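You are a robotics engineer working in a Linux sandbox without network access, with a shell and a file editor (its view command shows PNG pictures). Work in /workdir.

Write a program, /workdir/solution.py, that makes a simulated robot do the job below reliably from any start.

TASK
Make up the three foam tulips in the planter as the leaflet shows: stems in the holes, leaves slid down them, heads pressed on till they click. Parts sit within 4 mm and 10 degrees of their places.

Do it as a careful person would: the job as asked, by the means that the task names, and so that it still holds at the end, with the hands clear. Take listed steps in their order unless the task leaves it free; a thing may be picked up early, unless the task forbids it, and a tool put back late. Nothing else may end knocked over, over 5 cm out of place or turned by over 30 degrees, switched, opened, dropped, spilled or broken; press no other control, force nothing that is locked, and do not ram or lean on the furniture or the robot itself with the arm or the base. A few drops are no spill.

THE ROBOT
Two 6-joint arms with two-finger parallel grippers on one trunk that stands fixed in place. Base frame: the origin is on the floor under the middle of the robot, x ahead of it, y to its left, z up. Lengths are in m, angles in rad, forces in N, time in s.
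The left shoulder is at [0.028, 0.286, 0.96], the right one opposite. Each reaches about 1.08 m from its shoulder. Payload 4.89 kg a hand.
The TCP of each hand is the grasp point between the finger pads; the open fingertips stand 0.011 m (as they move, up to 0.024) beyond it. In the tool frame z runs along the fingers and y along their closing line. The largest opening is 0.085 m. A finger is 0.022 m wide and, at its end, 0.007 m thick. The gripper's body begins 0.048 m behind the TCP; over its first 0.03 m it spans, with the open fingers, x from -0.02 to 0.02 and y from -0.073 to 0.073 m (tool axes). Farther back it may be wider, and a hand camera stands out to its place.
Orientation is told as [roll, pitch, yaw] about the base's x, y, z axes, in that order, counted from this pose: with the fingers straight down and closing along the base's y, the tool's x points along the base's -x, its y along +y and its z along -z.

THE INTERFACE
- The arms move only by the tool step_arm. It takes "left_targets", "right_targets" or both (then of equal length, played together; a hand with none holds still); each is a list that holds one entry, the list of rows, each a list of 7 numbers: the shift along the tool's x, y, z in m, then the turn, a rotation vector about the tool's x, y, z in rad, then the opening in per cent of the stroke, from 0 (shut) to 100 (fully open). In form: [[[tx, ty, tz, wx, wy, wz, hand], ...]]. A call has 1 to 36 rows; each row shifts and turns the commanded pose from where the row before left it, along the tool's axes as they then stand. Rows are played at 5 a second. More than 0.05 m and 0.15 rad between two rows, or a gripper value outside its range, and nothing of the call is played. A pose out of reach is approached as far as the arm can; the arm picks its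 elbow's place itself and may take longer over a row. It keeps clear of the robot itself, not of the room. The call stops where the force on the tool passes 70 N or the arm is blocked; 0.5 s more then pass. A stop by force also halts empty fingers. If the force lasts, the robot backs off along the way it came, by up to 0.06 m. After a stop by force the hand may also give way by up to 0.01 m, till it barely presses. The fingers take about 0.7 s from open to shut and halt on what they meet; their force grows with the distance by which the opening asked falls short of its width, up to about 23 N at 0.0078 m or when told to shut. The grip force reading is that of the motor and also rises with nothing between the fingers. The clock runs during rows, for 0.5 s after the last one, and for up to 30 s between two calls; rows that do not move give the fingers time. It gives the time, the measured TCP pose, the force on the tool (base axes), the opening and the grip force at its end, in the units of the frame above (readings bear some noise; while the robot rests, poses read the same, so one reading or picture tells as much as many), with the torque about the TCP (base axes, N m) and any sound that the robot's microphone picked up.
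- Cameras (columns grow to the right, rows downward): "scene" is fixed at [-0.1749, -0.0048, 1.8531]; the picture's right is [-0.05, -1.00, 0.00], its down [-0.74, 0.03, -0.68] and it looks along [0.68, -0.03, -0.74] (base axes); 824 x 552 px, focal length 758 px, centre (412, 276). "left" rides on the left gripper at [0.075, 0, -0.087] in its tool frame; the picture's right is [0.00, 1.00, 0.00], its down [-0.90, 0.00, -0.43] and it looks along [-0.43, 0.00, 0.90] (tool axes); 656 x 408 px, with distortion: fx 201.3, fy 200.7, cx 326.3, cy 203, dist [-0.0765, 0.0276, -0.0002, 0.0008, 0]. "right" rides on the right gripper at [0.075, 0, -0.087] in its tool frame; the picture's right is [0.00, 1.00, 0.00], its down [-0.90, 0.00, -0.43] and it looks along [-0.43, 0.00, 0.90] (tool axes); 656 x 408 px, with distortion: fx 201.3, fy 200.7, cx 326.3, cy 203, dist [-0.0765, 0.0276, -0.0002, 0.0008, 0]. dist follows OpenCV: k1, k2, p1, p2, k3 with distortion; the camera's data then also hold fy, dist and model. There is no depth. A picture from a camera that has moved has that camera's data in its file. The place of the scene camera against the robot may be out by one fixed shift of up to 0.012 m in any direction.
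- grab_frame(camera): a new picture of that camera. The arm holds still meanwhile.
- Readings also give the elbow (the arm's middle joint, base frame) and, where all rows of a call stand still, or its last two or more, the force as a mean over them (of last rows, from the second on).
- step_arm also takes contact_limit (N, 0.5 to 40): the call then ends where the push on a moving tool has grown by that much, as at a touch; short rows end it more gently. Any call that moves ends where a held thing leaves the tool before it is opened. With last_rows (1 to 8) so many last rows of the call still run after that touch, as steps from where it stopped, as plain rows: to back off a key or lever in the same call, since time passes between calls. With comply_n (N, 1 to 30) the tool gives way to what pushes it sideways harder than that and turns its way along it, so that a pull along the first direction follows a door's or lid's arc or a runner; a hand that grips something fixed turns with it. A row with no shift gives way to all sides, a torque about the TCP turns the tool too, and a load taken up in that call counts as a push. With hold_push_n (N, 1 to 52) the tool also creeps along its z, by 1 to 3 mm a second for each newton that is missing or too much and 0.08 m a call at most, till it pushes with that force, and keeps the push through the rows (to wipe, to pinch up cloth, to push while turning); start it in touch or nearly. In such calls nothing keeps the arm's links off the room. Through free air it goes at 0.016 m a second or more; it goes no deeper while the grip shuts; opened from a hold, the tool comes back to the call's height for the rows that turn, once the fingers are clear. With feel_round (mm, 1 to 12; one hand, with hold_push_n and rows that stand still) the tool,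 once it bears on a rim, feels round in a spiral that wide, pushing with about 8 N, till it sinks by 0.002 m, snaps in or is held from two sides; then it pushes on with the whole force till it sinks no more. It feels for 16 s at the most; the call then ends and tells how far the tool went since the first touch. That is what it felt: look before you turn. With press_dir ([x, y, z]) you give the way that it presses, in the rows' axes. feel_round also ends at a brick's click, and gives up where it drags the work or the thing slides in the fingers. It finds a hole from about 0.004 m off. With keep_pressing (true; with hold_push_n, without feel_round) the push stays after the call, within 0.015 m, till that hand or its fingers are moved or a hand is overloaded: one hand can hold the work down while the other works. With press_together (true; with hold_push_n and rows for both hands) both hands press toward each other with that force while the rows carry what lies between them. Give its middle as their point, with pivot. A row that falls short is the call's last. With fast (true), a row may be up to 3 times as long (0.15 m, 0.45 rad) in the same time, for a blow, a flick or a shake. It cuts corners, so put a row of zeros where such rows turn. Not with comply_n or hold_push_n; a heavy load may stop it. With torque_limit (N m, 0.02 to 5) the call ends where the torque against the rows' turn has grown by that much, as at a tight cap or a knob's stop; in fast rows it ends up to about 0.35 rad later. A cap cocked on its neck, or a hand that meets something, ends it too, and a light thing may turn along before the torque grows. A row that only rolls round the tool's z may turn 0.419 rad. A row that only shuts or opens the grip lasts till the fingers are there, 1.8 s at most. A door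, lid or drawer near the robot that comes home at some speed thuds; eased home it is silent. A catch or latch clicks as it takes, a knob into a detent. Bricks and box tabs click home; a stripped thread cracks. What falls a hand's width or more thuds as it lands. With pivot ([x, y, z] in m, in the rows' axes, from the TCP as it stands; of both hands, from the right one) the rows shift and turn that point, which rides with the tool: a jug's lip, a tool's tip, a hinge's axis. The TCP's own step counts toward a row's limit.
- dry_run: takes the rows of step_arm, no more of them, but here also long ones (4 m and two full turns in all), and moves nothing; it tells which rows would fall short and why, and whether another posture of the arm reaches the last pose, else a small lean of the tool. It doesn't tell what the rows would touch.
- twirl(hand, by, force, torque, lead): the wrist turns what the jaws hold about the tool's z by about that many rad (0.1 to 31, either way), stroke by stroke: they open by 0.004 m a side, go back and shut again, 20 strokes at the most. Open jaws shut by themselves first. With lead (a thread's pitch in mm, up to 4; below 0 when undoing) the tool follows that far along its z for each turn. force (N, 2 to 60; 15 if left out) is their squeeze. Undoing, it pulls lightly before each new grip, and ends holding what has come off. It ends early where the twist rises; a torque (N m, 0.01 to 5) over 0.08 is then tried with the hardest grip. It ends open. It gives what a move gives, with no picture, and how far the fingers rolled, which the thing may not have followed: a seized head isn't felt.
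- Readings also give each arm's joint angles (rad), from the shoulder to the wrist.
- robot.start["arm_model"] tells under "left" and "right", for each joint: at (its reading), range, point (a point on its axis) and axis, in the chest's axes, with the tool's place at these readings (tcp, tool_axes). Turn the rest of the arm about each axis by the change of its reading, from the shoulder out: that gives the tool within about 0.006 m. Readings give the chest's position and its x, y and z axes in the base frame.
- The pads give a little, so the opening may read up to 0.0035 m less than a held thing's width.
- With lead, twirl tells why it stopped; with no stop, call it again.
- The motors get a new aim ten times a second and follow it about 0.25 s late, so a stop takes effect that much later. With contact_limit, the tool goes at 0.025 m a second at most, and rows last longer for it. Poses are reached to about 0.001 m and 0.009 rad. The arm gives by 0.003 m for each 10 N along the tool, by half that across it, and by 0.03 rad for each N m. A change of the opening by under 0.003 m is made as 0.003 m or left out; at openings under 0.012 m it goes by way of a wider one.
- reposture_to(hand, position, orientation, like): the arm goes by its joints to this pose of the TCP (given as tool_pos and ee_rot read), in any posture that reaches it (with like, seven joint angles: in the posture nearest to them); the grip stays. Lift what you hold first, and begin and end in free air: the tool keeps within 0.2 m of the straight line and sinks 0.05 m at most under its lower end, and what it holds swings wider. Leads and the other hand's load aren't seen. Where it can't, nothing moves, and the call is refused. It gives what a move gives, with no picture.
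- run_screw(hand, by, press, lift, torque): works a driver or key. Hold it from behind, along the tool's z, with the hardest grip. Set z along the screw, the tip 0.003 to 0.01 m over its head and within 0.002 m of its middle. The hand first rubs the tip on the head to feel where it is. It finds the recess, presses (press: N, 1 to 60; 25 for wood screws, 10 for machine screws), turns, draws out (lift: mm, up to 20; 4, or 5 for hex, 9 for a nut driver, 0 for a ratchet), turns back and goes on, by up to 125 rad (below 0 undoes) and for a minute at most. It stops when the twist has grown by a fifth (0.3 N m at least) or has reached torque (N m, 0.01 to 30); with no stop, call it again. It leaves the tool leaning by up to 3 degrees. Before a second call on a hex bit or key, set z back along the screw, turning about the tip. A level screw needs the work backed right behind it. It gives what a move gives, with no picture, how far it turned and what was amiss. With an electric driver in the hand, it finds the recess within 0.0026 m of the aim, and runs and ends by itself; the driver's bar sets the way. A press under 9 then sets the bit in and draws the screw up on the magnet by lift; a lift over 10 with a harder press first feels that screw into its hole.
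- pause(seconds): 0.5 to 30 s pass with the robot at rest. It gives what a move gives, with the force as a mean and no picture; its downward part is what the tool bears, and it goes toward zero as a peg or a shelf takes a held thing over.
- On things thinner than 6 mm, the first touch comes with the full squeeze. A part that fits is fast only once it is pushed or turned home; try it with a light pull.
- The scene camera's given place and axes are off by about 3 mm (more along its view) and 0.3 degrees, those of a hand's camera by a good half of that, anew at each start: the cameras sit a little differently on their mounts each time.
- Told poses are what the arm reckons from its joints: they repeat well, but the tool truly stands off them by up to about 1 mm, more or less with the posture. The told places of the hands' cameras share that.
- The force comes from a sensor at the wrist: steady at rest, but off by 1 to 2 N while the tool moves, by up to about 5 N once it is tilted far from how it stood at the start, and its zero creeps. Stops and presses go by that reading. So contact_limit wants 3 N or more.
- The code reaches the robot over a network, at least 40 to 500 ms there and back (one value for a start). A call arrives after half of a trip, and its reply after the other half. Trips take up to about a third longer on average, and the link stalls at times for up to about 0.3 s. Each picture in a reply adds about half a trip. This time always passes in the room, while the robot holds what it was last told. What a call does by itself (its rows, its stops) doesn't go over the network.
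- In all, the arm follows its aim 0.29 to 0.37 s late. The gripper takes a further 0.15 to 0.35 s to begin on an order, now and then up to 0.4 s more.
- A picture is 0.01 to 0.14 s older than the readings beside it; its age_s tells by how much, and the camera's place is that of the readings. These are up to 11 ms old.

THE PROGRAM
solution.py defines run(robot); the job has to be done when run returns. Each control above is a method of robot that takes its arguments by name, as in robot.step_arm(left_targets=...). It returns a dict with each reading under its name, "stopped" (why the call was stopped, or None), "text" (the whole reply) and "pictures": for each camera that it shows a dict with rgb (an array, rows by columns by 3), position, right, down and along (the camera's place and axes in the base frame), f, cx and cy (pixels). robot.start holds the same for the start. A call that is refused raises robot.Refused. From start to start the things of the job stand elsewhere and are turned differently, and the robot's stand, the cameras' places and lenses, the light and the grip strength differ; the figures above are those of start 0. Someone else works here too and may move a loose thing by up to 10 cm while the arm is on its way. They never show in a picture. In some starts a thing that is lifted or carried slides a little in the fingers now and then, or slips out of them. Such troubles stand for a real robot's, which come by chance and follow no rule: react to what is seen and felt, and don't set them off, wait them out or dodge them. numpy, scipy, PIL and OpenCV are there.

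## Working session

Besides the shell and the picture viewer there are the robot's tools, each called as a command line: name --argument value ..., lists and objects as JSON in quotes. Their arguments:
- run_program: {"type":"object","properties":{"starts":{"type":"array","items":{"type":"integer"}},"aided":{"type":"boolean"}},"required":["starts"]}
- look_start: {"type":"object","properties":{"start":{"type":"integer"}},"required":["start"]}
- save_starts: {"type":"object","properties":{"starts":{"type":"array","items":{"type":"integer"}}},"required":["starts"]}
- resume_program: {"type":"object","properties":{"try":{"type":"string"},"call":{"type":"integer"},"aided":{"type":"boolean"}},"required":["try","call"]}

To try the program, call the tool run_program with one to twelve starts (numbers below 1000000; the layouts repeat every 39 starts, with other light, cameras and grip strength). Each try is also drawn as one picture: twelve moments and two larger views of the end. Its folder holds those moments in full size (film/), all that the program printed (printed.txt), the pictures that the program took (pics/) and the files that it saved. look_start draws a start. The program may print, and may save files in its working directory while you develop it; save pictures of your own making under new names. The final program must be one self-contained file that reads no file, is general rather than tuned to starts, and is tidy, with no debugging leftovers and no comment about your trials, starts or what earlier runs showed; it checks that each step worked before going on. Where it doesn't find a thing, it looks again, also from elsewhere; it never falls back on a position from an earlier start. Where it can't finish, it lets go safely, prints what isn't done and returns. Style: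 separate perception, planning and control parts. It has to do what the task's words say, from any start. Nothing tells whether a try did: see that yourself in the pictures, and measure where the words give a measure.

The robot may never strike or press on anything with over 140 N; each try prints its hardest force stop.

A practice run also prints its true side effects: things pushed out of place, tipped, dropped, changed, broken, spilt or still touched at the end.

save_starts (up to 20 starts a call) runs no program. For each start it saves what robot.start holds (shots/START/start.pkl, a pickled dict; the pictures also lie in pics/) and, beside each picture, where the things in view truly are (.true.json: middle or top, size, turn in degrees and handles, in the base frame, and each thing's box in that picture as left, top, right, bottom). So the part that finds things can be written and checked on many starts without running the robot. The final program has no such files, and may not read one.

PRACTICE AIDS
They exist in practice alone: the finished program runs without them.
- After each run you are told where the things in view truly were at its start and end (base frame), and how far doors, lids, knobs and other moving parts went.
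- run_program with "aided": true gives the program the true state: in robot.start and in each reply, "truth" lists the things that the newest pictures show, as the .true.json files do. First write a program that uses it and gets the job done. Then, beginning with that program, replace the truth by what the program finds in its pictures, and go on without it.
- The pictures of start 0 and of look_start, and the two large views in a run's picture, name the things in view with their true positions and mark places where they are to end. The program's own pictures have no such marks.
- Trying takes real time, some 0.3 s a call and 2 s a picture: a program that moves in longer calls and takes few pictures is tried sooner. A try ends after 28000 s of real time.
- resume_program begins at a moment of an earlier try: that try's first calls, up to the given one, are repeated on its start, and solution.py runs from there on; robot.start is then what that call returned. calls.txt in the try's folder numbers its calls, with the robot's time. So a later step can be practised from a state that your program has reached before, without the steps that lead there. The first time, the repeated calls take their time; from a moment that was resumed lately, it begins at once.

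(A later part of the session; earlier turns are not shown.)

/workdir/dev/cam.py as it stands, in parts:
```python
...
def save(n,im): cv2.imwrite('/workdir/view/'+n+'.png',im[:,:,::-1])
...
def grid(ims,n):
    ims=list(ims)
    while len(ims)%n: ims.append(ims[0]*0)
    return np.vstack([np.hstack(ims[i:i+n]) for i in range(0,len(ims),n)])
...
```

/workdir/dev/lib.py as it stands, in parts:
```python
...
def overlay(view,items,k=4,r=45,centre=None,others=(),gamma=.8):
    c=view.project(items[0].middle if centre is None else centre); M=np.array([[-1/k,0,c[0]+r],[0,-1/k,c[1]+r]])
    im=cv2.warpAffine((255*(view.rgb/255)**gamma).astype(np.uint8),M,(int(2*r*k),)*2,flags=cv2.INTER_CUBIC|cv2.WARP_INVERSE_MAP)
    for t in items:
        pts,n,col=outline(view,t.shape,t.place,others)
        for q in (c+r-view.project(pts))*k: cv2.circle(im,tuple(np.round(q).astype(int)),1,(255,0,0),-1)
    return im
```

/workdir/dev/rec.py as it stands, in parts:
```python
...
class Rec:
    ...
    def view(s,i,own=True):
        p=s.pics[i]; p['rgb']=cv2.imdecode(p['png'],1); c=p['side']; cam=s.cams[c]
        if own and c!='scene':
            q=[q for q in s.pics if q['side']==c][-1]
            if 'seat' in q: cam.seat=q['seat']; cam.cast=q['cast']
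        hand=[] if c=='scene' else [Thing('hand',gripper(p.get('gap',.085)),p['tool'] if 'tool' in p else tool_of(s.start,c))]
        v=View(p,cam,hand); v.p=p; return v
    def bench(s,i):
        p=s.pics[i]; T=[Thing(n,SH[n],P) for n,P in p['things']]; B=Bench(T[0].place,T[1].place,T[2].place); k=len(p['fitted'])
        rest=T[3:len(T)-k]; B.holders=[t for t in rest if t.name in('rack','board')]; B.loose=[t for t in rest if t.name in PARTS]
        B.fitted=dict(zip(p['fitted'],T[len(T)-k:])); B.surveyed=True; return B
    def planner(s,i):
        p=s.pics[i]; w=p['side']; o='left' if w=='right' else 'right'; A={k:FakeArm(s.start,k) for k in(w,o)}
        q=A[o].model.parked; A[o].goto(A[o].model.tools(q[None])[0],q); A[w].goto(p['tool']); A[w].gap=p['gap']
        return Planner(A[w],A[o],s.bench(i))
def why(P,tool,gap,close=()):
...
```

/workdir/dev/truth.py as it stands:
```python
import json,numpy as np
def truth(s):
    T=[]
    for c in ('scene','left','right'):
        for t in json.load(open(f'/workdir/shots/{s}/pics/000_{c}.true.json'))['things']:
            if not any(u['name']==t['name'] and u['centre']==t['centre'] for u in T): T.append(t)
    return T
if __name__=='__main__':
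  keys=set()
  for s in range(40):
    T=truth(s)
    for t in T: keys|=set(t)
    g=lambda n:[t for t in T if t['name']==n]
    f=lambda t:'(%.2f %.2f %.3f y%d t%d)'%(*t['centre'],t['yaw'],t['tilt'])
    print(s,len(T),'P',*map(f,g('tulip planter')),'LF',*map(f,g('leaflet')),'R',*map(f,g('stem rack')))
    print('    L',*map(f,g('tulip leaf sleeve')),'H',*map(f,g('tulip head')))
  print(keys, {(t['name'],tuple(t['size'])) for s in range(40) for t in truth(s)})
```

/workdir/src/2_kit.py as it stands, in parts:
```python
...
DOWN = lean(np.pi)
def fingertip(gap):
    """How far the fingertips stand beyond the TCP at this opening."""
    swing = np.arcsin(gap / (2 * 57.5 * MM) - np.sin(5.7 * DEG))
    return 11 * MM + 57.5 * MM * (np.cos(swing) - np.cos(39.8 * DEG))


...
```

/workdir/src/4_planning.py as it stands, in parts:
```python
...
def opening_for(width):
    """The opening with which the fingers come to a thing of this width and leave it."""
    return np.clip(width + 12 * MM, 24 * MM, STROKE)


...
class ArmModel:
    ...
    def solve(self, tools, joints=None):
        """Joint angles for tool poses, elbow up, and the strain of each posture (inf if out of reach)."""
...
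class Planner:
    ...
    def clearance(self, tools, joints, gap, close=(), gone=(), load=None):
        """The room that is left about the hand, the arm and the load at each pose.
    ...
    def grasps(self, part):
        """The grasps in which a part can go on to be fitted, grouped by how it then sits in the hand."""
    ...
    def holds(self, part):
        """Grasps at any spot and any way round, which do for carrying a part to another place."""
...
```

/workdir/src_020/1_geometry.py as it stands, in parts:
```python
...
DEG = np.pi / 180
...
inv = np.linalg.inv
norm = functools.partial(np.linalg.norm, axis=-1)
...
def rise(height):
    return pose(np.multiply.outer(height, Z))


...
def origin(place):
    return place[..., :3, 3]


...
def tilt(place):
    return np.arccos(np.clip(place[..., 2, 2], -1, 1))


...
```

```bash
cd /workdir; for s in 136 144 128; do echo "=== $s"; grep -v '    mv' runs/023_start$s/log.txt | grep -n -E 'FAULT|SETBACK|STOP|PICK|SET DOWN|ROOM|GAUGE|refit|stock' | cut -c1-260 | head -40; done
```

```text
=== 136
15: 20 p11 stock <rack e[0.9 4.3 0.0] t0.0/0.0> <board e[-2.3 -1.1 3.0] t0.0/0.0> <board e[-2.3 -4.1 0.0] t0.0/0.0> <yellow e[1.3 1.2 -1.0] t0.8/0.0> <pink e[1.2 0.2 -0.9] t0.3/0.0> <white e[1.1 -0.1 -1.4] t0.4/0.0> <leaf e[1.0 0.4 -0.5] t0.5/0.0 y-0.1> <leaf 
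16: 20 p11 FAULT slide 17.44
17: 20 p11 PICK <stem e[1.3 0.7 -0.0] t1.1/1.0> 0.11 slant 0.00 w 6.00
18: 23 p12   refit 0.44 0.33 <stem e[1.3 0.7 -0.0] t1.0/1.0>
29: 41 p16 PICK <stem e[1.0 -0.2 0.3] t1.2/2.0> 0.12 slant 0.00 w 6.00
30: 43 p17   refit 0.71 0.70 <stem e[1.3 2.0 0.4] t1.2/2.0>
41: 63 p21 PICK <stem e[0.3 -0.8 -0.1] t1.4/1.0> 0.14 slant 0.00 w 6.00
42: 65 p22   refit 0.58 0.56 <stem e[0.8 1.4 -0.1] t1.3/1.0>
53: 82 p26 PICK <leaf e[1.0 0.4 -0.5] t0.5/0.0 y-0.1> 0.21 slant 0.00 w 19.00
54: 85 p27   refit 0.79 0.97 <leaf e[1.2 1.4 -0.4] t0.2/0.0 y-0.1>
65:102 p31 FAULT slide 18.80
66:102 p31 PICK <leaf e[1.1 0.7 -0.2] t0.3/0.0 y-0.2> 1.17 slant 15.00 w 19.00
67:104 p32   refit 0.80 0.89 <leaf e[1.2 1.1 -0.1] t0.6/0.0 y-0.5>
78:120 p36 FAULT slide 8.91
79:120 p36 PICK <leaf e[0.8 0.3 -0.5] t0.5/0.0 y-1.0> 7.41 slant 39.54 w 62.20
80:123 p37   refit 0.94 1.00 <leaf e[2.2 0.2 -0.4] t0.5/0.0 y1.0>
82:132 p38 SET DOWN <leaf e[-58.1 45.9 -76.1] t0.2/1.0 y33.9> -0.00
93:156 p47 stock <rack e[0.9 4.3 0.0] t0.0/0.0> <board e[-2.3 -1.1 3.0] t0.0/0.0> <board e[-2.3 -4.1 0.0] t0.0/0.0> <yellow e[1.2 1.2 -1.1] t1.2/0.0> <pink e[1.2 0.2 -0.9] t0.3/0.0> <white e[1.1 -0.1 -1.2] t0.2/0.0> <leaf e[0.6 0.6 -0.2] t0.3/0.0 y-0.8>
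94:156 p47 FAULT drop 1
95:156 p47 PICK <leaf e[0.6 0.6 -0.2] t0.3/0.0 y-0.8> 0.43 slant 0.00 w 19.00
96:159 p48   refit 0.80 0.94 <leaf e[0.6 1.6 -0.1] t0.3/0.0 y-0.2>
98:165 p49 FAULT dropping 6 28
100:168 p50 SETBACK the leaf part is not in the hand
112:188 p59 stock <rack e[0.9 4.3 0.0] t0.0/0.0> <board e[-2.3 -1.1 3.0] t0.0/0.0> <board e[-2.3 -4.1 0.0] t0.0/0.0> <yellow e[1.6 1.2 -0.9] t1.3/0.0> <pink e[1.5 0.5 -1.6] t0.2/0.0> <white e[1.3 0.9 -1.9] t0.7/0.0> <leaf e[9.5 0.4 -10.7] t90.0/70.0>
113:188 p59 FAULT drop 0
114:188 p59 PICK <leaf e[9.5 0.4 -10.7] t90.0/70.0> 13.54 slant 130.04 w 13.60
115:192 p60   refit 0.32 0.59 <leaf e[7.2 0.7 -10.7] t90.0/70.0>
116:192 p60 SETBACK the leaf part is no longer where it was
128:212 p69 stock <rack e[0.9 4.3 0.0] t0.0/0.0> <board e[-2.3 -1.1 3.0] t0.0/0.0> <board e[-2.3 -4.1 0.0] t0.0/0.0> <yellow e[1.2 1.2 -0.7] t1.1/0.0> <pink e[1.4 0.2 -0.9] t0.1/0.0> <white e[1.1 -0.1 -1.3] t0.3/0.0> <leaf e[4.8 -1.1 -6.3] t80.3/70.0>
129:212 p69 FAULT slide 8.38
130:212 p69 PICK <leaf e[4.8 -1.1 -6.3] t80.3/70.0> 14.08 slant 100.28 w 14.21
131:216 p70   refit 0.28 0.70 <leaf e[3.1 -1.5 -6.3] t80.3/70.0>
132:216 p70 SETBACK the leaf part is no longer where it was
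144:236 p79 stock <rack e[0.9 4.3 0.0] t0.0/0.0> <board e[-2.3 -1.1 3.0] t0.0/0.0> <board e[-2.3 -4.1 0.0] t0.0/0.0> <yellow e[1.2 1.0 -0.9] t1.1/0.0> <pink e[1.3 0.2 -0.7] t0.4/0.0> <white e[1.0 0.0 -0.8] t0.8/0.0> <leaf e[-3.2 1.6 3.7] t61.9/70.0>
145:236 p79 PICK <leaf e[-3.2 1.6 3.7] t61.9/70.0> 6.34 slant 70.00 w 19.00
146:240 p80   refit 0.26 0.65 <leaf e[-2.3 2.5 3.7] t61.9/70.0>
147:240 p80 SETBACK the leaf part is no longer where it was
159:260 p89 stock <rack e[0.9 4.3 0.0] t0.0/0.0> <board e[-2.3 -1.1 3.0] t0.0/0.0> <board e[-2.3 -4.1 0.0] t0.0/0.0> <yellow e[1.3 1.2 -0.9] t1.4/0.0> <pink e[1.5 0.4 -1.5] t0.4/0.0> <white e[1.3 0.8 -1.6] t0.8/0.0> <leaf e[4.9 -0.2 -4.5] t77.1/70.0>
160:260 p89 PICK <leaf e[4.9 -0.2 -4.5] t77.1/70.0> 10.14 slant 97.10 w 21.09
161:264 p90   refit 0.26 0.59 <leaf e[4.3 -1.0 -4.5] t77.1/70.0>
=== 144
15: 21 p11 stock <rack e[-3.8 -0.7 0.0] t0.0/0.0> <board e[-3.3 -4.9 3.0] t0.0/0.0> <board e[-0.4 -7.8 0.0] t0.0/0.0> <yellow e[-0.9 -0.7 -1.4] t0.3/0.0> <pink e[-1.4 -0.3 -0.9] t0.8/0.0> <white e[-0.2 -1.9 -1.7] t0.2/0.0> <leaf e[-0.4 -0.9 -0.7] t0.4/0.0 y0.3
16: 21 p11 FAULT slide 15.16
17: 21 p11 PICK <stem e[-1.0 -1.3 -0.4] t0.4/1.0> 0.03 slant 0.00 w 6.00
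18: 24 p12   refit 0.38 0.48 <stem e[-0.2 -1.9 -0.4] t0.6/1.0>
29: 42 p16 PICK <stem e[-0.2 -2.3 -0.6] t0.4/2.0> 0.04 slant 0.00 w 6.00
30: 44 p17   refit 0.50 0.37 <stem e[0.7 -0.2 -0.6] t0.4/2.0>
41: 64 p21 FAULT slide 17.46
42: 64 p21 PICK <stem e[-0.4 -0.8 -0.6] t1.2/2.0> 1.11 slant 15.00 w 6.00
43: 66 p22   refit 0.75 0.96 <stem e[-1.0 -1.6 -0.7] t1.3/2.0>
54: 87 p26 PICK <leaf e[-0.4 -0.9 -0.7] t0.4/0.0 y0.3> 0.21 slant 0.00 w 19.00
55: 90 p27   refit 0.83 0.97 <leaf e[-0.0 -0.4 -0.6] t0.1/0.0 y-0.2>
66:109 p31 FAULT drop 1
67:109 p31 PICK <leaf e[-0.9 -1.0 -1.0] t0.1/0.0 y-0.1> 1.09 slant 15.00 w 19.00
68:111 p32   refit 0.90 1.00 <leaf e[-0.2 -1.8 -0.9] t0.3/0.0 y0.4>
70:117 p33 FAULT dropping 4 11
72:120 p34 SETBACK the leaf part is not in the hand
85:140 p43 stock <rack e[-7.0 1.4 0.0] t0.0/0.0> <board e[-3.3 -4.9 3.0] t0.0/0.0> <board e[-2.5 -5.7 0.0] t0.0/0.0> <yellow e[-0.6 -0.5 -0.2] t0.3/0.0> <pink e[-1.4 -0.3 -1.0] t0.3/0.0> <white e[-0.5 -1.4 0.1] t97.0/98.0> <leaf e[-0.6 -1.4 -0.8] t78.9/80.0> <
86:140 p43 PICK <leaf e[-0.9 -1.5 -0.6] t0.2/0.0 y-0.4> 1.41 slant 15.00 w 19.00
87:143 p44   refit 0.89 1.00 <leaf e[-0.1 -1.3 -0.5] t0.2/0.0 y0.2>
98:162 p48 PICK <white e[-0.5 -1.4 0.1] t97.0/98.0> 5.76 slant 80.00 w 34.50
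99:166 p49   refit 0.69 1.00 <white e[-1.6 -1.7 0.1] t97.0/98.0>
101:175 p50 SET DOWN <white e[190.2 161.8 -12.6] t96.8/0.0> -0.00
112:197 p59 stock <rack e[-3.0 0.2 0.0] t0.0/0.0> <board e[-3.3 -4.9 3.0] t0.0/0.0> <board e[-0.4 -7.8 0.0] t0.0/0.0> <yellow e[-1.7 0.3 -2.3] t21.3/0.0> <pink e[-1.3 -0.3 -0.8] t0.6/0.0> <white e[-0.8 -1.1 -0.8] t93.5/97.0> <leaf e[-0.6 -1.3 -0.4] t79.3/80.0>
123:219 p68 stock <rack e[-8.5 4.0 0.0] t0.0/0.0> <board e[-5.4 -2.8 3.0] t0.0/0.0> <board e[-0.4 -3.5 0.0] t0.0/0.0> <yellow e[-0.9 -0.0 -0.8] t0.2/0.0> <pink e[-1.0 1.0 -1.6] t0.7/0.0> <white e[-2.6 -0.2 1.0] t97.0/97.0> <leaf e[-0.9 0.1 -0.2] t79.1/80.0>
134:240 p77 stock <rack e[-7.0 1.4 0.0] t0.0/0.0> <board e[-3.3 -4.9 3.0] t0.0/0.0> <board e[-2.5 -5.7 0.0] t0.0/0.0> <yellow e[-0.4 -0.7 0.0] t0.4/0.0> <pink e[-1.5 -0.4 -0.7] t0.4/0.0> <white e[-2.4 -2.9 1.1] t97.0/97.0> <leaf e[-0.7 -1.2 -0.6] t79.0/80.0>
145:262 p86 stock <rack e[-8.5 4.0 0.0] t0.0/0.0> <board e[-2.5 -5.7 0.0] t0.0/0.0> <board e[-5.4 -2.8 3.0] t0.0/0.0> <yellow e[-0.9 0.3 -0.9] t0.2/0.0> <pink e[-0.8 1.8 -1.8] t0.5/0.0> <white e[-2.9 -0.8 0.8] t97.0/97.0> <leaf e[-1.1 0.2 0.3] t78.2/80.0>
156:284 p95 stock <rack e[-3.8 0.3 0.0] t0.0/0.0> <board e[-3.3 -4.9 3.0] t0.0/0.0> <board e[-0.4 -7.8 0.0] t0.0/0.0> <yellow e[-0.8 -0.7 -1.3] t0.6/0.0> <pink e[-1.2 -0.5 -0.9] t0.6/0.0> <white e[-1.6 -2.4 0.8] t97.0/97.0> <leaf e[-0.6 -1.3 -0.6] t79.3/80.0>
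167:305 p104 stock <rack e[-8.5 4.0 0.0] t0.0/0.0> <board e[-5.4 -2.8 3.0] t0.0/0.0> <board e[-4.6 -3.5 0.0] t0.0/0.0> <yellow e[0.2 0.4 -0.6] t0.3/0.0> <pink e[-0.9 0.6 -1.3] t0.4/0.0> <white e[-2.8 -1.5 1.0] t97.0/97.0> <leaf e[-0.7 -0.4 -0.1] t79.3/80.0>
178:327 p113 stock <rack e[-3.8 0.3 0.0] t0.0/0.0> <board e[-3.3 -4.9 3.0] t0.0/0.0> <board e[-0.4 -7.8 0.0] t0.0/0.0> <yellow e[-2.1 0.5 -2.4] t22.3/0.0> <pink e[-1.4 -0.1 -1.0] t0.8/0.0> <white e[-1.8 -2.8 0.9] t97.0/97.0> <leaf e[-0.8 -1.3 -0.6] t79.2/80.0>
189:349 p122 stock <rack e[-8.5 4.0 0.0] t0.0/0.0> <board e[-5.4 -2.8 3.0] t0.0/0.0> <board e[-2.5 -5.7 0.0] t0.0/0.0> <yellow e[-1.0 -0.1 -1.0] t0.3/0.0> <pink e[-1.2 1.0 -1.1] t0.6/0.0> <white e[-2.3 -0.3 0.9] t97.0/97.0> <leaf e[-0.9 0.1 0.0] t78.9/80.0>
200:370 p131 stock <rack e[-7.0 1.4 0.0] t0.0/0.0> <board e[-3.3 -4.9 3.0] t0.0/0.0> <board e[-2.5 -5.7 0.0] t0.0/0.0> <yellow e[-0.5 -0.5 -0.1] t0.3/0.0> <pink e[-1.5 -0.3 -0.9] t0.2/0.0> <white e[-1.0 -0.5 -1.3] t93.0/97.0> <leaf e[-0.8 -1.3 -0.7] t79.0/80.0
211:392 p140 stock <rack e[-7.9 1.3 0.0] t0.0/0.0> <board e[-2.5 -5.7 0.0] t0.0/0.0> <board e[-5.4 -2.8 3.0] t0.0/0.0> <yellow e[-1.1 0.1 -1.1] t0.4/0.0> <pink e[-0.9 1.7 -1.8] t0.3/0.0> <white e[-3.1 -1.3 0.9] t97.0/97.0> <leaf e[-1.1 -0.0 0.4] t78.5/80.0>
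222:414 p149 stock <rack e[-3.8 0.3 0.0] t0.0/0.0> <board e[-3.3 -4.9 3.0] t0.0/0.0> <board e[-0.4 -7.8 0.0] t0.0/0.0> <yellow e[-0.6 -1.0 -1.2] t0.4/0.0> <pink e[-1.2 -0.5 -0.9] t0.5/0.0> <white e[-1.4 -2.4 1.0] t97.0/97.0> <leaf e[-0.5 -1.3 -0.6] t79.0/80.0>
233:435 p158 stock <rack e[-8.5 4.0 0.0] t0.0/0.0> <board e[-5.4 -2.8 3.0] t0.0/0.0> <board e[-4.6 -3.5 0.0] t0.0/0.0> <yellow e[-0.0 0.5 -0.9] t0.1/0.0> <pink e[-1.1 0.7 -0.8] t0.6/0.0> <white e[-2.6 -0.9 1.0] t97.0/97.0> <leaf e[-0.8 -0.2 0.2] t79.1/80.0>
244:457 p167 stock <rack e[-3.0 0.2 0.0] t0.0/0.0> <board e[-3.3 -4.9 3.0] t0.0/0.0> <board e[-0.4 -7.8 0.0] t0.0/0.0> <yellow e[-0.9 -0.8 -1.0] t0.3/0.0> <pink e[-1.4 -0.1 -1.1] t0.9/0.0> <white e[-1.3 -1.5 -0.3] t92.7/97.0> <leaf e[-0.7 -1.4 -0.6] t78.8/80.0
255:479 p176 stock <rack e[-8.5 4.0 0.0] t0.0/0.0> <board e[-5.4 -2.8 3.0] t0.0/0.0> <board e[-2.5 -5.7 0.0] t0.0/0.0> <yellow e[-0.8 -0.3 -0.5] t0.3/0.0> <pink e[-1.1 1.1 -1.0] t0.6/0.0> <white e[-2.6 -0.4 1.1] t97.0/97.0> <leaf e[-0.8 0.1 -0.1] t79.1/80.0>
256:479 p176 STOP no more progress is being made
=== 128
15: 20 p11 stock <rack e[-4.5 1.7 0.0] t0.0/0.0> <board e[-2.9 -6.1 3.0] t0.0/0.0> <board e[-0.4 -6.9 0.0] t0.0/0.0> <yellow e[-1.1 -0.3 -1.0] t0.5/0.0> <pink e[-1.4 -0.6 -0.3] t0.3/0.0> <white e[-1.2 -1.2 -0.7] t1.0/0.0> <leaf e[-0.8 -1.2 -0.1] t0.3/0.0 y-0.4
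16: 20 p11 PICK <stem e[-0.7 -1.2 -0.3] t1.2/1.0> 0.10 slant 0.00 w 6.00
17: 23 p12   refit 0.55 0.52 <stem e[-0.4 -1.3 -0.3] t1.0/1.0>
28: 41 p16 FAULT slide 6.70
29: 41 p16 PICK <stem e[-1.4 -1.0 -0.5] t1.4/1.0> 0.12 slant 0.00 w 6.00
30: 43 p17   refit 0.48 0.44 <stem e[-0.8 -0.8 -0.5] t1.2/1.0>
41: 60 p21 FAULT drop 1
42: 60 p21 PICK <stem e[-0.4 -1.3 -0.4] t0.7/1.0> 0.59 slant 0.00 w 6.00
43: 62 p22   refit 0.60 0.56 <stem e[-0.6 -1.1 -0.4] t0.7/1.0>
45: 70 p23 FAULT dropping 2 10
47: 72 p24 SETBACK the stem part is not in the hand
61: 93 p33 stock <rack e[-2.1 -0.0 0.0] t0.0/0.0> <board e[-0.8 -4.1 3.0] t0.0/0.0> <board e[0.1 -7.0 0.0] t0.0/0.0> <yellow e[-0.8 -0.4 -1.2] t0.4/0.0> <pink e[-1.1 -0.2 -1.0] t0.2/0.0> <white e[-0.9 -0.9 0.2] t0.7/0.0> <leaf e[-1.3 -1.3 -0.2] t0.4/0.0 y-0.3>
75:114 p42 stock <rack e[-6.9 3.5 0.0] t0.0/0.0> <board e[1.4 -2.0 3.0] t0.0/0.0> <board e[-2.5 -9.0 0.0] t0.0/0.0> <yellow e[0.1 0.7 -1.2] t0.9/0.0> <pink e[0.0 -0.1 -0.0] t0.3/0.0> <white e[-0.2 0.8 -1.1] t0.2/0.0> <leaf e[-0.2 0.0 -0.6] t0.1/0.0 y0.4> <leaf
87:136 p51 stock <rack e[-2.1 -0.0 0.0] t0.0/0.0> <board e[-0.8 -4.1 3.0] t0.0/0.0> <board e[-0.8 -4.1 3.0] t0.0/0.0> <yellow e[-1.0 -0.3 -0.9] t0.7/0.0> <pink e[-1.5 -0.4 -0.9] t0.4/0.0> <white e[-0.7 -0.8 -0.6] t1.4/0.0> <leaf e[-0.8 -1.3 0.1] t0.2/0.0 y-0.5
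88:136 p51 SETBACK no stem part is to be seen
102:156 p60 stock <rack e[-4.5 1.7 0.0] t0.0/0.0> <board e[-0.8 -4.1 3.0] t0.0/0.0> <board e[0.1 -7.0 0.0] t0.0/0.0> <yellow e[-0.9 -0.2 -0.9] t0.2/0.0> <pink e[-1.3 -0.6 -0.8] t0.4/0.0> <white e[-1.1 -1.2 0.2] t0.9/0.0> <leaf e[-1.3 -1.4 -0.4] t0.5/0.0 y-0.2>
115:177 p69 stock <rack e[-6.9 3.5 0.0] t0.0/0.0> <board e[1.4 -2.0 3.0] t0.0/0.0> <board e[-2.0 -4.9 0.0] t0.0/0.0> <yellow e[0.2 0.6 -1.2] t1.0/0.0> <pink e[-0.2 0.1 -0.4] t0.3/0.0> <white e[-0.2 0.6 -0.9] t0.7/0.0> <leaf e[-0.2 -0.0 -0.6] t0.0/0.0 y0.3> <le
116:177 p69 SETBACK no stem part is to be seen
129:196 p78 stock <rack e[-6.9 3.5 0.0] t0.0/0.0> <board e[-0.7 0.2 3.0] t0.0/0.0> <board e[-2.4 -4.8 0.0] t0.0/0.0> <yellow e[-0.0 0.7 -1.6] t1.2/0.0> <pink e[-0.6 0.3 -2.5] t0.1/0.0> <white e[-0.2 0.7 -0.8] t0.1/0.0> <leaf e[-0.2 -0.2 -0.6] t0.1/0.0 y0.0> <l
130:196 p78 SETBACK no stem part is to be seen
143:215 p87 stock <rack e[-6.9 3.5 0.0] t0.0/0.0> <board e[-2.4 -4.8 0.0] t0.0/0.0> <board e[-0.7 0.2 3.0] t0.0/0.0> <yellow e[0.2 0.6 -1.1] t1.1/0.0> <pink e[0.8 -0.1 -3.7] t0.2/0.0> <white e[-0.1 0.7 -0.1] t0.1/0.0> <leaf e[-0.2 -0.2 -0.4] t0.3/0.0 y-0.3> <l
144:215 p87 SETBACK no stem part is to be seen
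157:234 p96 stock <rack e[-6.9 3.5 0.0] t0.0/0.0> <board e[1.4 -2.0 3.0] t0.0/0.0> <board e[-2.0 -4.9 0.0] t0.0/0.0> <yellow e[0.1 0.6 -1.3] t1.0/0.0> <pink e[-0.1 0.2 -1.3] t0.3/0.0> <white e[-0.2 0.7 -0.7] t0.6/0.0> <leaf e[-0.3 -0.1 -0.5] t0.1/0.0 y0.2> <le
158:234 p96 SETBACK no stem part is to be seen
171:253 p105 stock <rack e[-6.9 3.5 0.0] t0.0/0.0> <board e[-0.7 0.2 3.0] t0.0/0.0> <board e[-2.4 -4.8 0.0] t0.0/0.0> <yellow e[-0.1 0.6 -1.8] t1.2/0.0> <pink e[-0.4 0.4 -2.0] t0.2/0.0> <white e[-0.1 0.6 -1.3] t0.6/0.0> <leaf e[-0.2 -0.3 -0.4] t0.2/0.0 y0.1> <
172:253 p105 SETBACK no stem part is to be seen
185:272 p114 stock <rack e[-6.9 3.5 0.0] t0.0/0.0> <board e[-4.6 -6.8 0.0] t0.0/0.0> <board e[-0.7 0.2 3.0] t0.0/0.0> <yellow e[0.1 0.3 -1.0] t1.0/0.0> <pink e[0.7 -0.5 -3.8] t0.4/0.0> <white e[-0.2 0.4 -0.5] t0.3/0.0> <leaf e[-0.2 -0.4 -0.3] t0.4/0.0 y-0.3> <
186:272 p114 SETBACK no stem part is to be seen
199:291 p123 stock <rack e[-6.9 3.5 0.0] t0.0/0.0> <board e[1.4 -2.0 3.0] t0.0/0.0> <board e[-2.0 -4.9 0.0] t0.0/0.0> <yellow e[0.1 0.5 -1.2] t0.9/0.0> <pink e[-0.6 0.9 -1.9] t0.4/0.0> <white e[-0.2 0.7 -0.7] t0.5/0.0> <leaf e[0.3 0.2 -0.0] t0.2/0.0 y-0.9> <le
200:291 p123 SETBACK no stem part is to be seen
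213:310 p132 stock <rack e[-6.9 3.5 0.0] t0.0/0.0> <board e[-0.7 0.2 3.0] t0.0/0.0> <board e[-2.4 -4.8 0.0] t0.0/0.0> <yellow e[-0.0 0.7 -1.7] t1.2/0.0> <pink e[-0.5 0.6 -2.6] t0.2/0.0> <white e[-0.2 0.7 -1.0] t0.4/0.0> <leaf e[-0.2 -0.1 -0.5] t0.2/0.0 y0.0> <
214:310 p132 SETBACK no stem part is to be seen
215:310 p132 STOP no more progress is being made
```

```bash
cd /workdir; for s in 129 132 133 134 135 139 140; do echo "=== $s"; grep -v '    mv' runs/023_start$s/log.txt | grep -E 'FAULT|SETBACK|STOP|SET DOWN|ROOM|GAUGE|real' | cut -c1-160 | head -30; grep -c TOUCH runs/023_start$s/log.txt; done; cat dev/t53.py dev/ed.py dev/lib.py dev/summ.sh
```

```text
=== 129
 43 p16 FAULT slide 14.57
 64 p21 FAULT drop 1
 75 p23 FAULT dropping 4 11
 77 p24 SETBACK the stem part is not in the hand
112 p35 SET DOWN <stem e[-180.1 439.6 -75.4] t89.7/1.0> -0.00
237 p70 FAULT slide 11.49
369 p99 real 1526.24 cpu 96.24
5
=== 132
 85 p26 FAULT slide 6.53
227 p59 FAULT slide 19.67
264 p68 real 806.29 cpu 41.99
3
=== 133
 20 p11 FAULT slide 12.30
 63 p21 FAULT drop 1
 72 p23 FAULT dropping 4 10
 74 p24 SETBACK the stem part is not in the hand
107 p35 SET DOWN <stem e[-181.0 417.8 -74.6] t89.8/0.0> 0.00
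140 p45 SETBACK the fingers missed the stem part
171 p56 FAULT planter [-22.4 39.6 0.0]
182 p58   GAUGE [-0.2 -0.1 0.4]
214 p62   GAUGE [-0.4 0.2 0.7]
228 p64 SETBACK the stem did not go in
311 p89 SET DOWN <leaf e[-36.0 88.8 -73.1] t0.4/1.0 y76.9> 0.00
394 p112 FAULT slide 19.95
423 p118 FAULT slide 16.46
474 p131 real 1827.80 cpu 145.69
4
=== 134
106 p31 FAULT slide 9.22
124 p36 FAULT drop 1
134 p38 FAULT dropping 4 15
137 p39 SETBACK the leaf part is not in the hand
158 p48 FAULT drop 1
168 p50 FAULT dropping 4 36
172 p51 SETBACK the leaf part is not in the hand
193 p60 SETBACK no leaf part is to be seen
213 p69 SETBACK no leaf part is to be seen
233 p78 SETBACK no leaf part is to be seen
253 p87 SETBACK no leaf part is to be seen
273 p96 SETBACK no leaf part is to be seen
293 p105 SETBACK no leaf part is to be seen
313 p114 SETBACK no leaf part is to be seen
333 p123 SETBACK no leaf part is to be seen
353 p132 SETBACK no leaf part is to be seen
373 p141 SETBACK no leaf part is to be seen
373 p141 STOP no more progress is being made
375 p141 real 1366.63 cpu 190.14
0
=== 135
 21 p11 FAULT drop 1
 30 p13 FAULT dropping 4 11
 32 p14 SETBACK the stem part is not in the hand
 53 p23 FAULT slide 7.39
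110 p35 SET DOWN <stem e[-160.1 479.5 -74.2] t90.3/0.0> 0.00
172 p54 FAULT slide 16.86
207 p61 SET DOWN <leaf e[81.6 176.1 -84.4] t0.3/1.0 y89.0> 0.00
257 p78 FAULT slide 18.74
317 p88 SET DOWN <pink e[148.9 81.3 6.6] t0.3/0.0> 0.01
498 p134 real 1869.09 cpu 124.79
7
=== 139
 20 p11 FAULT drop 1
 30 p13 FAULT dropping 2 15
 32 p14 SETBACK the stem part is not in the hand
 72 p28 FAULT slide 20.21
 90 p32   GAUGE [0.9 0.4 18.9]
115 p36 SET DOWN <stem e[-190.6 322.5 -75.7] t90.1/1.0> -0.00
136 p45 FAULT slide 15.41
149 p47 SET DOWN <stem e[-14.0 -4.3 -75.8] t89.5/91.0> 0.00
170 p56 FAULT drop 0
184 p59 SETBACK the stem part is not in the hand
204 p68 FAULT slide 19.58
247 p78 FAULT slide 10.23
266 p83 FAULT slide 7.13
278 p85 SET DOWN <leaf e[-134.6 295.4 -55.1] t0.2/0.0 y-16.0> 0.00
302 p94 FAULT slide 19.79
357 p108 FAULT slide 16.99
389 p114 FAULT slide 13.56
432 p123 real 1708.54 cpu 128.33
3
=== 140
 21 p11 FAULT slide 13.89
 50 p18 FAULT planter [38.3 41.5 0.0]
 52 p19 SETBACK the planter may have been moved
171 p55 FAULT drop 0
186 p58 SETBACK the pink part is not in the hand
320 p93 real 1051.19 cpu 80.63
4
from rec import *
import sys
R=Rec(sys.argv[1]); ims=[]
for i in map(int,sys.argv[2:]):
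    v=R.view(i); im=(255*(v.rgb/255)**.8).astype(np.uint8)[40:380,140:520].copy(); cv2.putText(im,str(i),(5,20),0,.7,(255,0,0),2); ims.append(im)
C.save('a',C.grid(ims,min(4,len(ims))))
def sub(f,*pairs):
    import glob
    f=glob.glob('/workdir/src/%s_*.py'%f)[0] if isinstance(f,int) else f; s=open(f).read()
    for a,b in zip(pairs[::2],pairs[1::2]):
        assert s.count(a)==1,(s.count(a),a); s=s.replace(a,b)
    open(f,'w').write(s)
def cut(f,a,b,new):
    import glob
    f=glob.glob('/workdir/src/%s_*.py'%f)[0] if isinstance(f,int) else f; s=open(f).read()
    i=s.index(a); j=s.index(b,i+1) if b else len(s); open(f,'w').write(s[:i]+new+s[j:])
import sys,glob,pickle,time,os
for f in sorted(glob.glob('/workdir/src/[0-9]_*.py')): exec(compile(open(f).read(),f,'exec'))
import cam as C
log=lambda *a:None
from truth import truth
np.set_printoptions(precision=2,suppress=True,linewidth=170)
def tool_of(r,side): return pose(r[side+'_tool_pos'],Rotation.from_euler('xyz',r[side+'_ee_rot']).as_rotvec())@DOWN
def start_views(s):
    st=pickle.load(open(f'/workdir/shots/{s}/start.pkl','rb')); cams={c:Camera() for c in st['pictures']}
    return st,cams,[View(p,cams[c],[] if c=='scene' else [Thing('hand',gripper(.085),tool_of(st,c))]) for c,p in st['pictures'].items()]
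def tpose(t,h): return pose(np.array(t['centre'])-Z*h)@spin(t['yaw']*DEG)
def overlay(view,items,k=4,r=45,centre=None,others=(),gamma=.8):
    c=view.project(items[0].middle if centre is None else centre); M=np.array([[-1/k,0,c[0]+r],[0,-1/k,c[1]+r]])
    im=cv2.warpAffine((255*(view.rgb/255)**gamma).astype(np.uint8),M,(int(2*r*k),)*2,flags=cv2.INTER_CUBIC|cv2.WARP_INVERSE_MAP)
    for t in items:
        pts,n,col=outline(view,t.shape,t.place,others)
        for q in (c+r-view.project(pts))*k: cv2.circle(im,tuple(np.round(q).astype(int)),1,(255,0,0),-1)
    return im
#!/bin/bash
# summ.sh RUN : short summary of each try's log
for d in /workdir/runs/$1_start*; do
  echo "== $(basename $d): calls $(tail -1 $d/log.txt | awk '{print $1, "real", $4, "cpu", $6}') picks $(grep -c PICK $d/log.txt) setdown $(grep -c 'SET DOWN' $d/log.txt) pinch $(grep -c PINCH $d/log.txt) touch $(grep -c TOUCH $d/log.txt) enter $(grep -c ENTER $d/log.txt) thud $(grep -c thud $d/log.txt) | $(tail -1 $d/printed.txt | cut -c1-100)"
  grep -E 'SETBACK|STOP|EXC|FAULT' $d/log.txt | cut -c1-130 | head -${2:-12}
done
```

```bash
cd /workdir/dev; cat > t60.py <<'E'
from rec import *
R=Rec(sys.argv[1]); name=sys.argv[2]; ims=[]
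for i in map(int,sys.argv[3:]):
    v=R.view(i); B=R.bench(i); P=[t for t in B.loose if t.name==name]
    P=min(P,key=lambda t:norm(t.middle-origin(v.p['tool'])))
    ims.append(overlay(v,[P],k=3,r=70))
C.save('a',C.grid(ims,min(3,len(ims))))
E
python t60.py 023_start136 leaf 60 70 80 90 100 110; grep -v '    mv' ../runs/023_start136/log.txt | grep -E 'cand leaf|refit' | tail -22 | cut -c1-150
```

```text
188 p59   cand leaf 0.38 0.49 <leaf e[9.5 0.4 -10.7] t90.0/70.0>
192 p60   refit 0.32 0.59 <leaf e[7.2 0.7 -10.7] t90.0/70.0>
212 p69   cand leaf 0.38 0.46 <leaf e[4.8 -1.1 -6.3] t80.3/70.0>
216 p70   refit 0.28 0.70 <leaf e[3.1 -1.5 -6.3] t80.3/70.0>
236 p79   cand leaf 0.38 0.48 <leaf e[-3.2 1.6 3.7] t61.9/70.0>
240 p80   refit 0.26 0.65 <leaf e[-2.3 2.5 3.7] t61.9/70.0>
260 p89   cand leaf 0.38 0.46 <leaf e[4.9 -0.2 -4.5] t77.1/70.0>
264 p90   refit 0.26 0.59 <leaf e[4.3 -1.0 -4.5] t77.1/70.0>
284 p99   cand leaf 0.38 0.50 <leaf e[4.3 -0.9 -5.4] t78.5/70.0>
288 p100   refit 0.28 0.69 <leaf e[3.3 -0.9 -5.4] t78.5/70.0>
308 p109   cand leaf 0.38 0.46 <leaf e[-3.0 0.9 3.6] t62.9/70.0>
312 p110   refit 0.29 0.72 <leaf e[-2.2 2.6 3.6] t62.9/70.0>
332 p119   cand leaf 0.38 0.47 <leaf e[0.4 0.8 0.6] t65.9/70.0>
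336 p120   refit 0.24 0.72 <leaf e[-1.4 0.8 0.6] t65.9/70.0>
356 p129   cand leaf 0.50 0.50 <leaf e[4.5 -1.1 -5.8] t79.6/70.0>
360 p130   refit 0.29 0.67 <leaf e[3.3 -1.2 -5.8] t79.6/70.0>
380 p139   cand leaf 0.38 0.46 <leaf e[-3.1 1.5 4.0] t61.4/70.0>
384 p140   refit 0.28 0.67 <leaf e[-2.0 2.8 4.0] t61.4/70.0>
404 p149   cand leaf 0.38 0.45 <leaf e[1.9 0.5 -1.1] t69.8/70.0>
408 p150   refit 0.27 0.69 <leaf e[3.7 0.3 -1.1] t69.8/70.0>
428 p159   cand leaf 0.38 0.45 <leaf e[-1.5 1.8 2.0] t63.2/70.0>
432 p160   refit 0.30 0.68 <leaf e[-1.9 1.7 2.0] t63.2/70.0>
```

View /workdir/view/a.png

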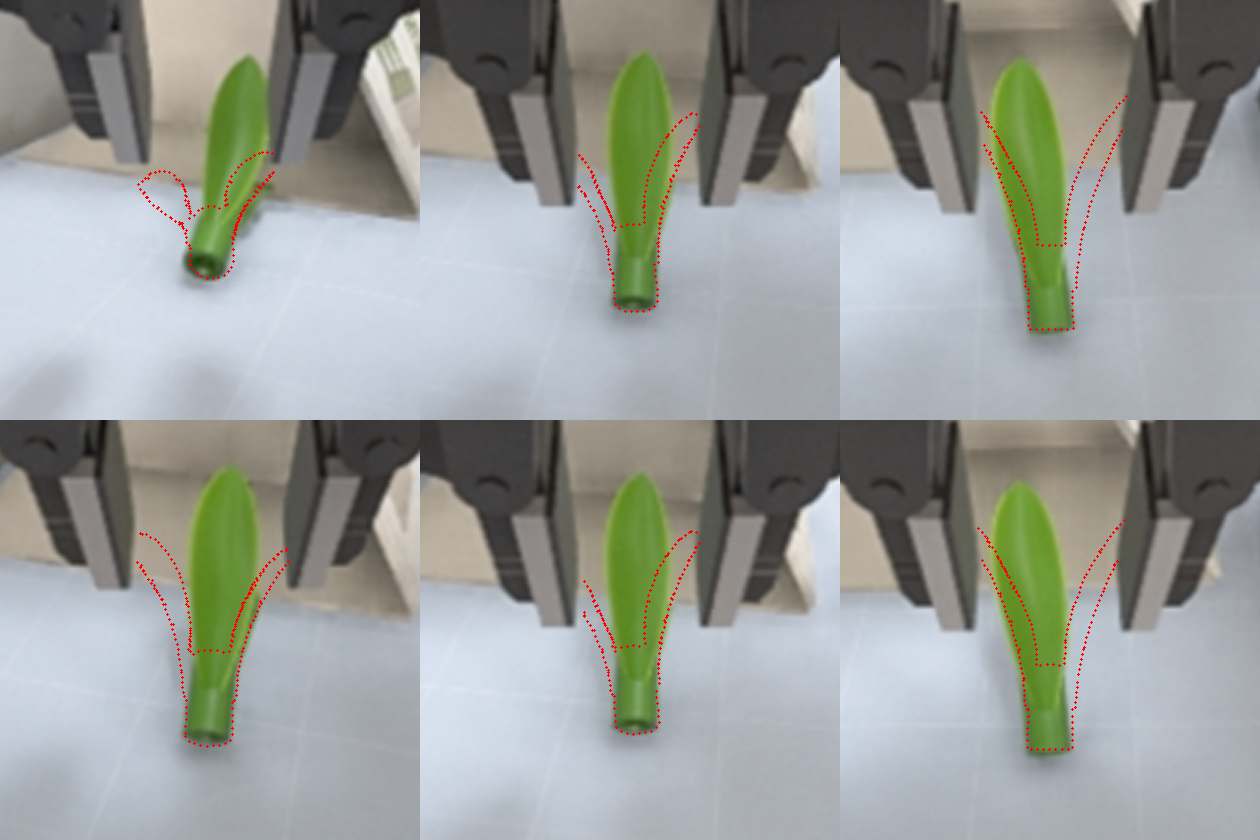

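```bash
cd /workdir/dev; cat > t61.py <<'E'
from rec import *
R=Rec(sys.argv[1]); ims=[]
for i in map(int,sys.argv[2:]):
    v=R.view(i); im=(255*(v.rgb/255)**.8).astype(np.uint8)[::-1,::-1].copy(); cv2.putText(im,str(i),(5,20),0,.7,(255,0,0),2); ims.append(im)
C.save('a',C.grid(ims,2))
E
python t61.py 023_start144 64 65 66 67; cp ../view/a.png ../view/b.png; python t61.py 023_start128 39 40 41 42
```

```text
(no output)
```

View /workdir/view/b.png

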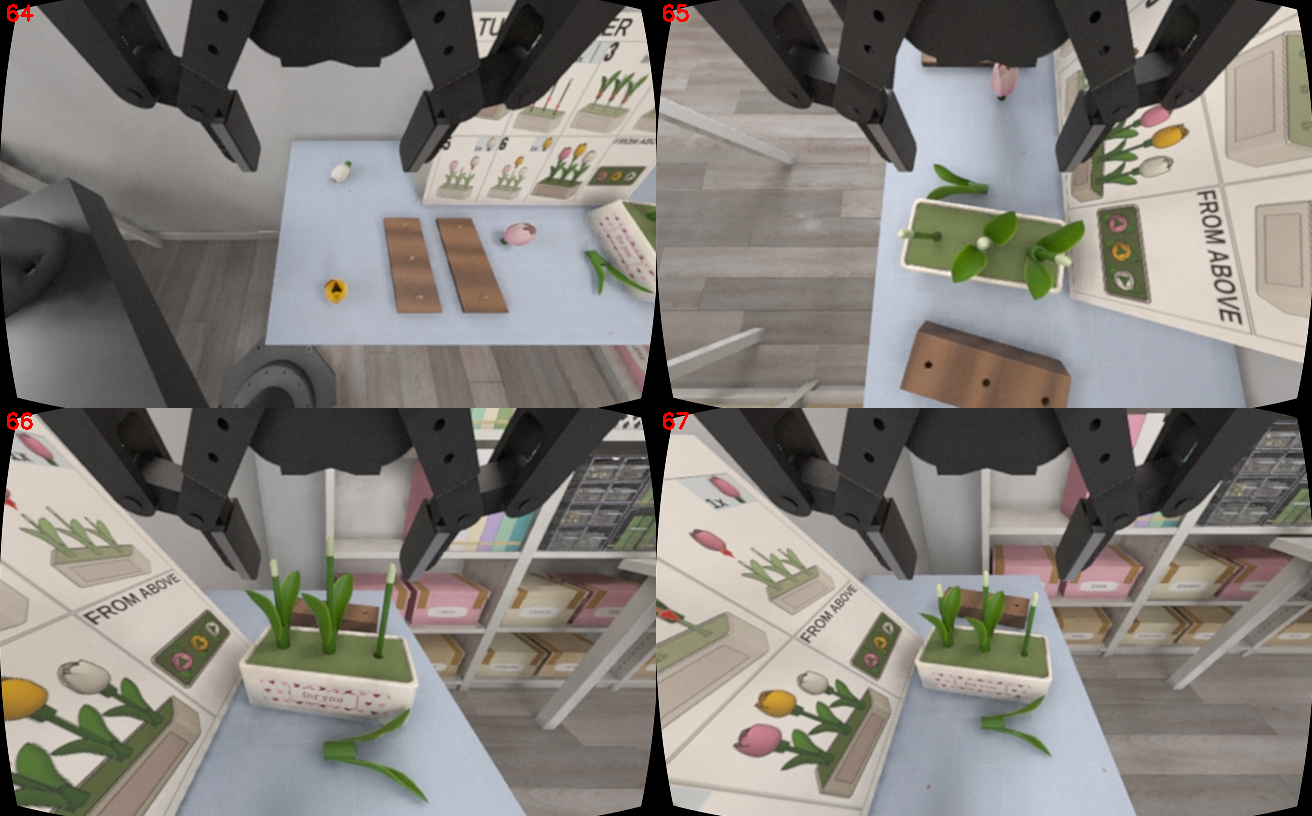

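View /workdir/view/a.png

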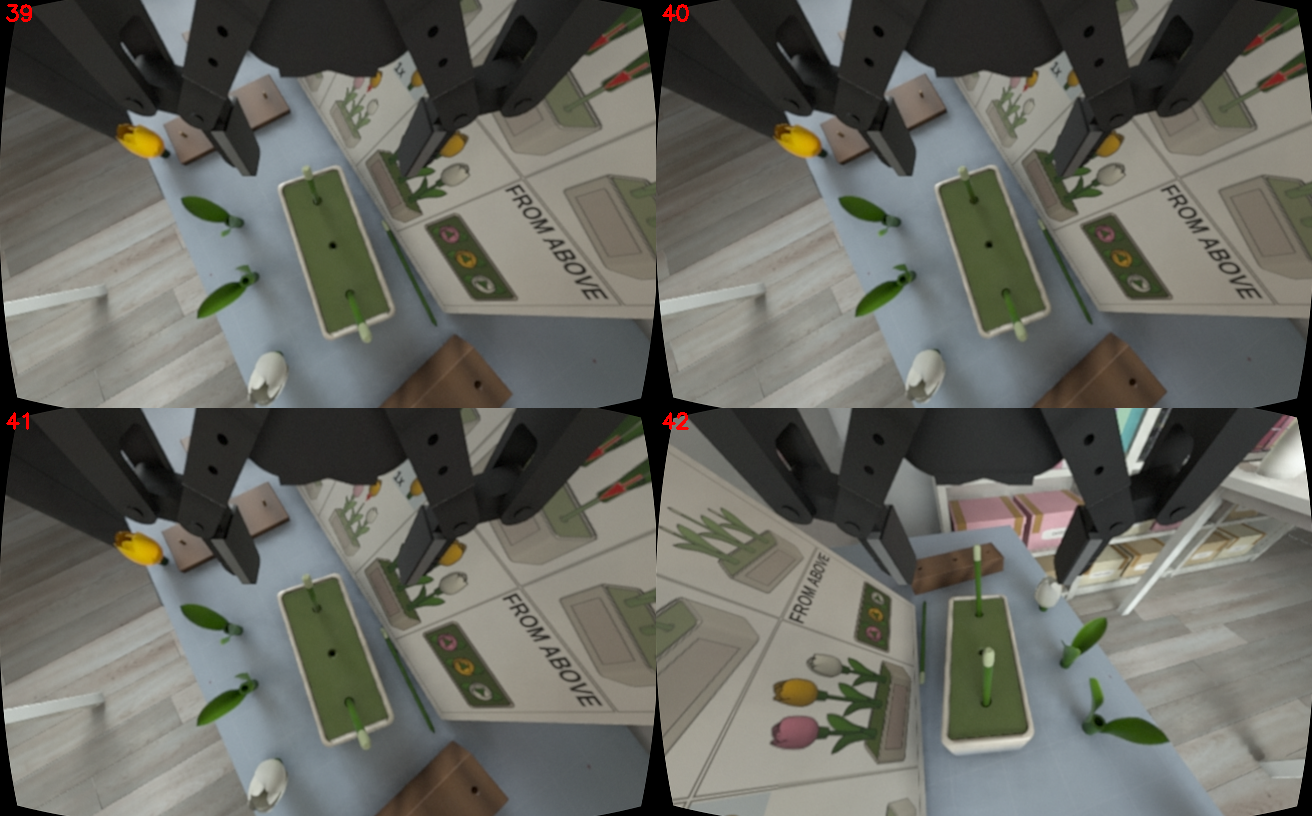

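```bash
cd /workdir/dev; cat > t62.py <<'E'
from rec import *
R=Rec(sys.argv[1]); i=int(sys.argv[2]); name=sys.argv[3]; P=R.planner(i); B=P.bench
part=[t for t in B.loose if t.name==name][0]; print(origin(part.place),tilt(part.place)/DEG, (inv(B.planter.place)@part.place)[:3])
print(len(P.grasps(part)),len(P.holds(part)))
old=P.rate_grasps; seen=[]
def rg(part,tools,w):
    c=old(part,tools,w); seen.extend((t,w,cc) for t,cc in zip(tools,c)); return c
P.rate_grasps=rg; P.holds(part); print(len(seen))
rows=[]
for t,w,c in seen:
    q,st=P.model.solve(t[None]); rows.append((P.clearance(t[None],q,opening_for(w),[part])[0],t,w))
rows.sort(key=lambda r:-r[0])
for r,t,w in rows[:14]: print(round(r*1e3,1),round(w*1e3,1),round(tilt(t@DOWN)/DEG),origin(inv(part.place)@t@rise(fingertip(w)))*1e3,why(P,t,opening_for(w),[part]))
E
python t62.py 023_start144 69 leaf
```

```text
[ 0.75 -0.2   0.73] 79.11655868530242 [[-0.14 -0.14  0.98  0.01]
 [ 0.88 -0.47  0.06 -0.07]
 [ 0.45  0.87  0.19  0.01]]
0 0
111
-1.4 52.0 40 [ 3.84 -9.47 53.57] {'strain': 0.0, 'all': -1.4, 'floor': 4.3, 'planter@': (np.float64(-1.4), [6.0, -33.0, 11.0]), 'leaf@': (np.float64(7.2), [-11.0, -25.0, -2.0]), 'trunk': 193}
-1.6 48.0 40 [-0.07 -8.96 58.58] {'strain': inf, 'all': -1.6, 'floor': 3.7, 'planter@': (np.float64(-13.4), [77.0, 2.0, -105.0]), 'leaf@': (np.float64(-22.0), [18.0, -5.0, -149.0]), 'stem@': (np.float64(-11.5), [-1.0, 31.0, -112.0]), 'stem_arm': 8, 'leaf_arm': 22, 'trunk': 261}
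-1.7 52.0 40 [ 5.13 -9.76 51.49] {'strain': 0.0, 'all': -1.7, 'floor': 4.2, 'planter@': (np.float64(-1.7), [-10.0, -39.0, -8.0]), 'leaf@': (np.float64(7.0), [-14.0, 26.0, 25.0]), 'trunk': 195}
-2.8 52.0 40 [-0.66 -8.3  57.07] {'strain': 0.0, 'all': -2.8, 'floor': 3.9, 'planter@': (np.float64(-2.8), [-8.0, -40.0, -10.0]), 'leaf@': (np.float64(4.5), [11.0, 27.0, 6.0]), 'trunk': 189}
-3.0 52.0 40 [ 7.18 -9.89 46.87] {'strain': 0.0, 'all': -3.0, 'floor': 4.2, 'planter@': (np.float64(-3.0), [-10.0, -40.0, -16.0]), 'leaf@': (np.float64(6.3), [-10.0, 26.0, 22.0]), 'stem@': (np.float64(11.5), [-22.0, -49.0, 25.0]), 'trunk': 199}
-3.2 52.0 40 [ 7.92 -9.95 45.39] {'strain': 0.0, 'all': -3.2, 'floor': 4.2, 'planter@': (np.float64(-3.2), [-9.0, -40.0, -17.0]), 'leaf@': (np.float64(6.2), [-10.0, 26.0, 24.0]), 'stem@': (np.float64(10.7), [-21.0, -49.0, 24.0]), 'trunk': 200}
-3.7 48.0 40 [ 2.27 -9.44 55.28] {'strain': 0.0, 'all': -3.7, 'floor': 3.7, 'planter@': (np.float64(-3.7), [-0.0, -34.0, 8.0]), 'leaf@': (np.float64(4.7), [-13.0, -25.0, -1.0]), 'trunk': 191}
-3.7 52.0 40 [ 0.29 -8.   53.74] {'strain': 0.0, 'all': -3.7, 'floor': 4.0, 'planter@': (np.float64(-3.7), [-9.0, -40.0, -17.0]), 'leaf@': (np.float64(4.4), [14.0, 28.0, 4.0]), 'trunk': 192}
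-4.2 52.0 20 [  0.67 -10.94  58.43] {'strain': 0.0, 'all': -4.2, 'floor': 6.3, 'planter@': (np.float64(-4.2), [-15.0, -40.0, -26.0]), 'leaf@': (np.float64(7.1), [-17.0, 25.0, 17.0]), 'trunk': 214}
-5.3 52.0 40 [-6.43 -7.09 66.79] {'strain': inf, 'all': -5.3, 'floor': 4.2, 'planter@': (np.float64(-11.4), [81.0, -1.0, -109.0]), 'leaf@': (np.float64(-9.2), [31.0, 6.0, -155.0]), 'stem@': (np.float64(-33.3), [1.0, 8.0, -135.0]), 'stem_arm': 15, 'leaf_arm': 16, 'trunk': 269}
-5.3 52.0 40 [-6.43 -7.18 66.72] {'strain': inf, 'all': -5.3, 'floor': 4.1, 'planter@': (np.float64(-11.4), [81.0, -1.0, -109.0]), 'leaf@': (np.float64(-9.3), [31.0, 6.0, -155.0]), 'stem@': (np.float64(-33.3), [0.0, 8.0, -135.0]), 'stem_arm': 15, 'leaf_arm': 16, 'trunk': 269}
-5.5 52.0 40 [-2.14 -8.95 65.47] {'strain': inf, 'all': -5.5, 'floor': 4.3, 'planter@': (np.float64(-12.5), [75.0, -2.0, -104.0]), 'leaf@': (np.float64(-16.3), [24.0, -6.0, -154.0]), 'stem@': (np.float64(-13.4), [-0.0, 29.0, -120.0]), 'stem_arm': 4, 'leaf_arm': 19, 'trunk': 270}
-5.5 52.0 20 [  1.28 -12.2   55.87] {'strain': 0.0, 'all': -5.5, 'floor': 5.0, 'planter@': (np.float64(-5.5), [-13.0, -39.0, -28.0]), 'leaf@': (np.float64(6.7), [-17.0, 25.0, 23.0]), 'trunk': 216}
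-6.4 16.0 20 [-0.93 -1.96  6.31] {'strain': 0.0, 'all': -6.4, 'floor': 1.5, 'leaflet@': (np.float64(8.3), [110.0, 16.0, -85.0]), 'planter@': (np.float64(-6.4), [-6.0, 34.0, -23.0]), 'leaf@': (np.float64(3.8), [17.0, 68.0, -71.0]), 'stem@': (np.float64(9.2), [-22.0, 68.0, -51.0]), 'trunk': 286}
```

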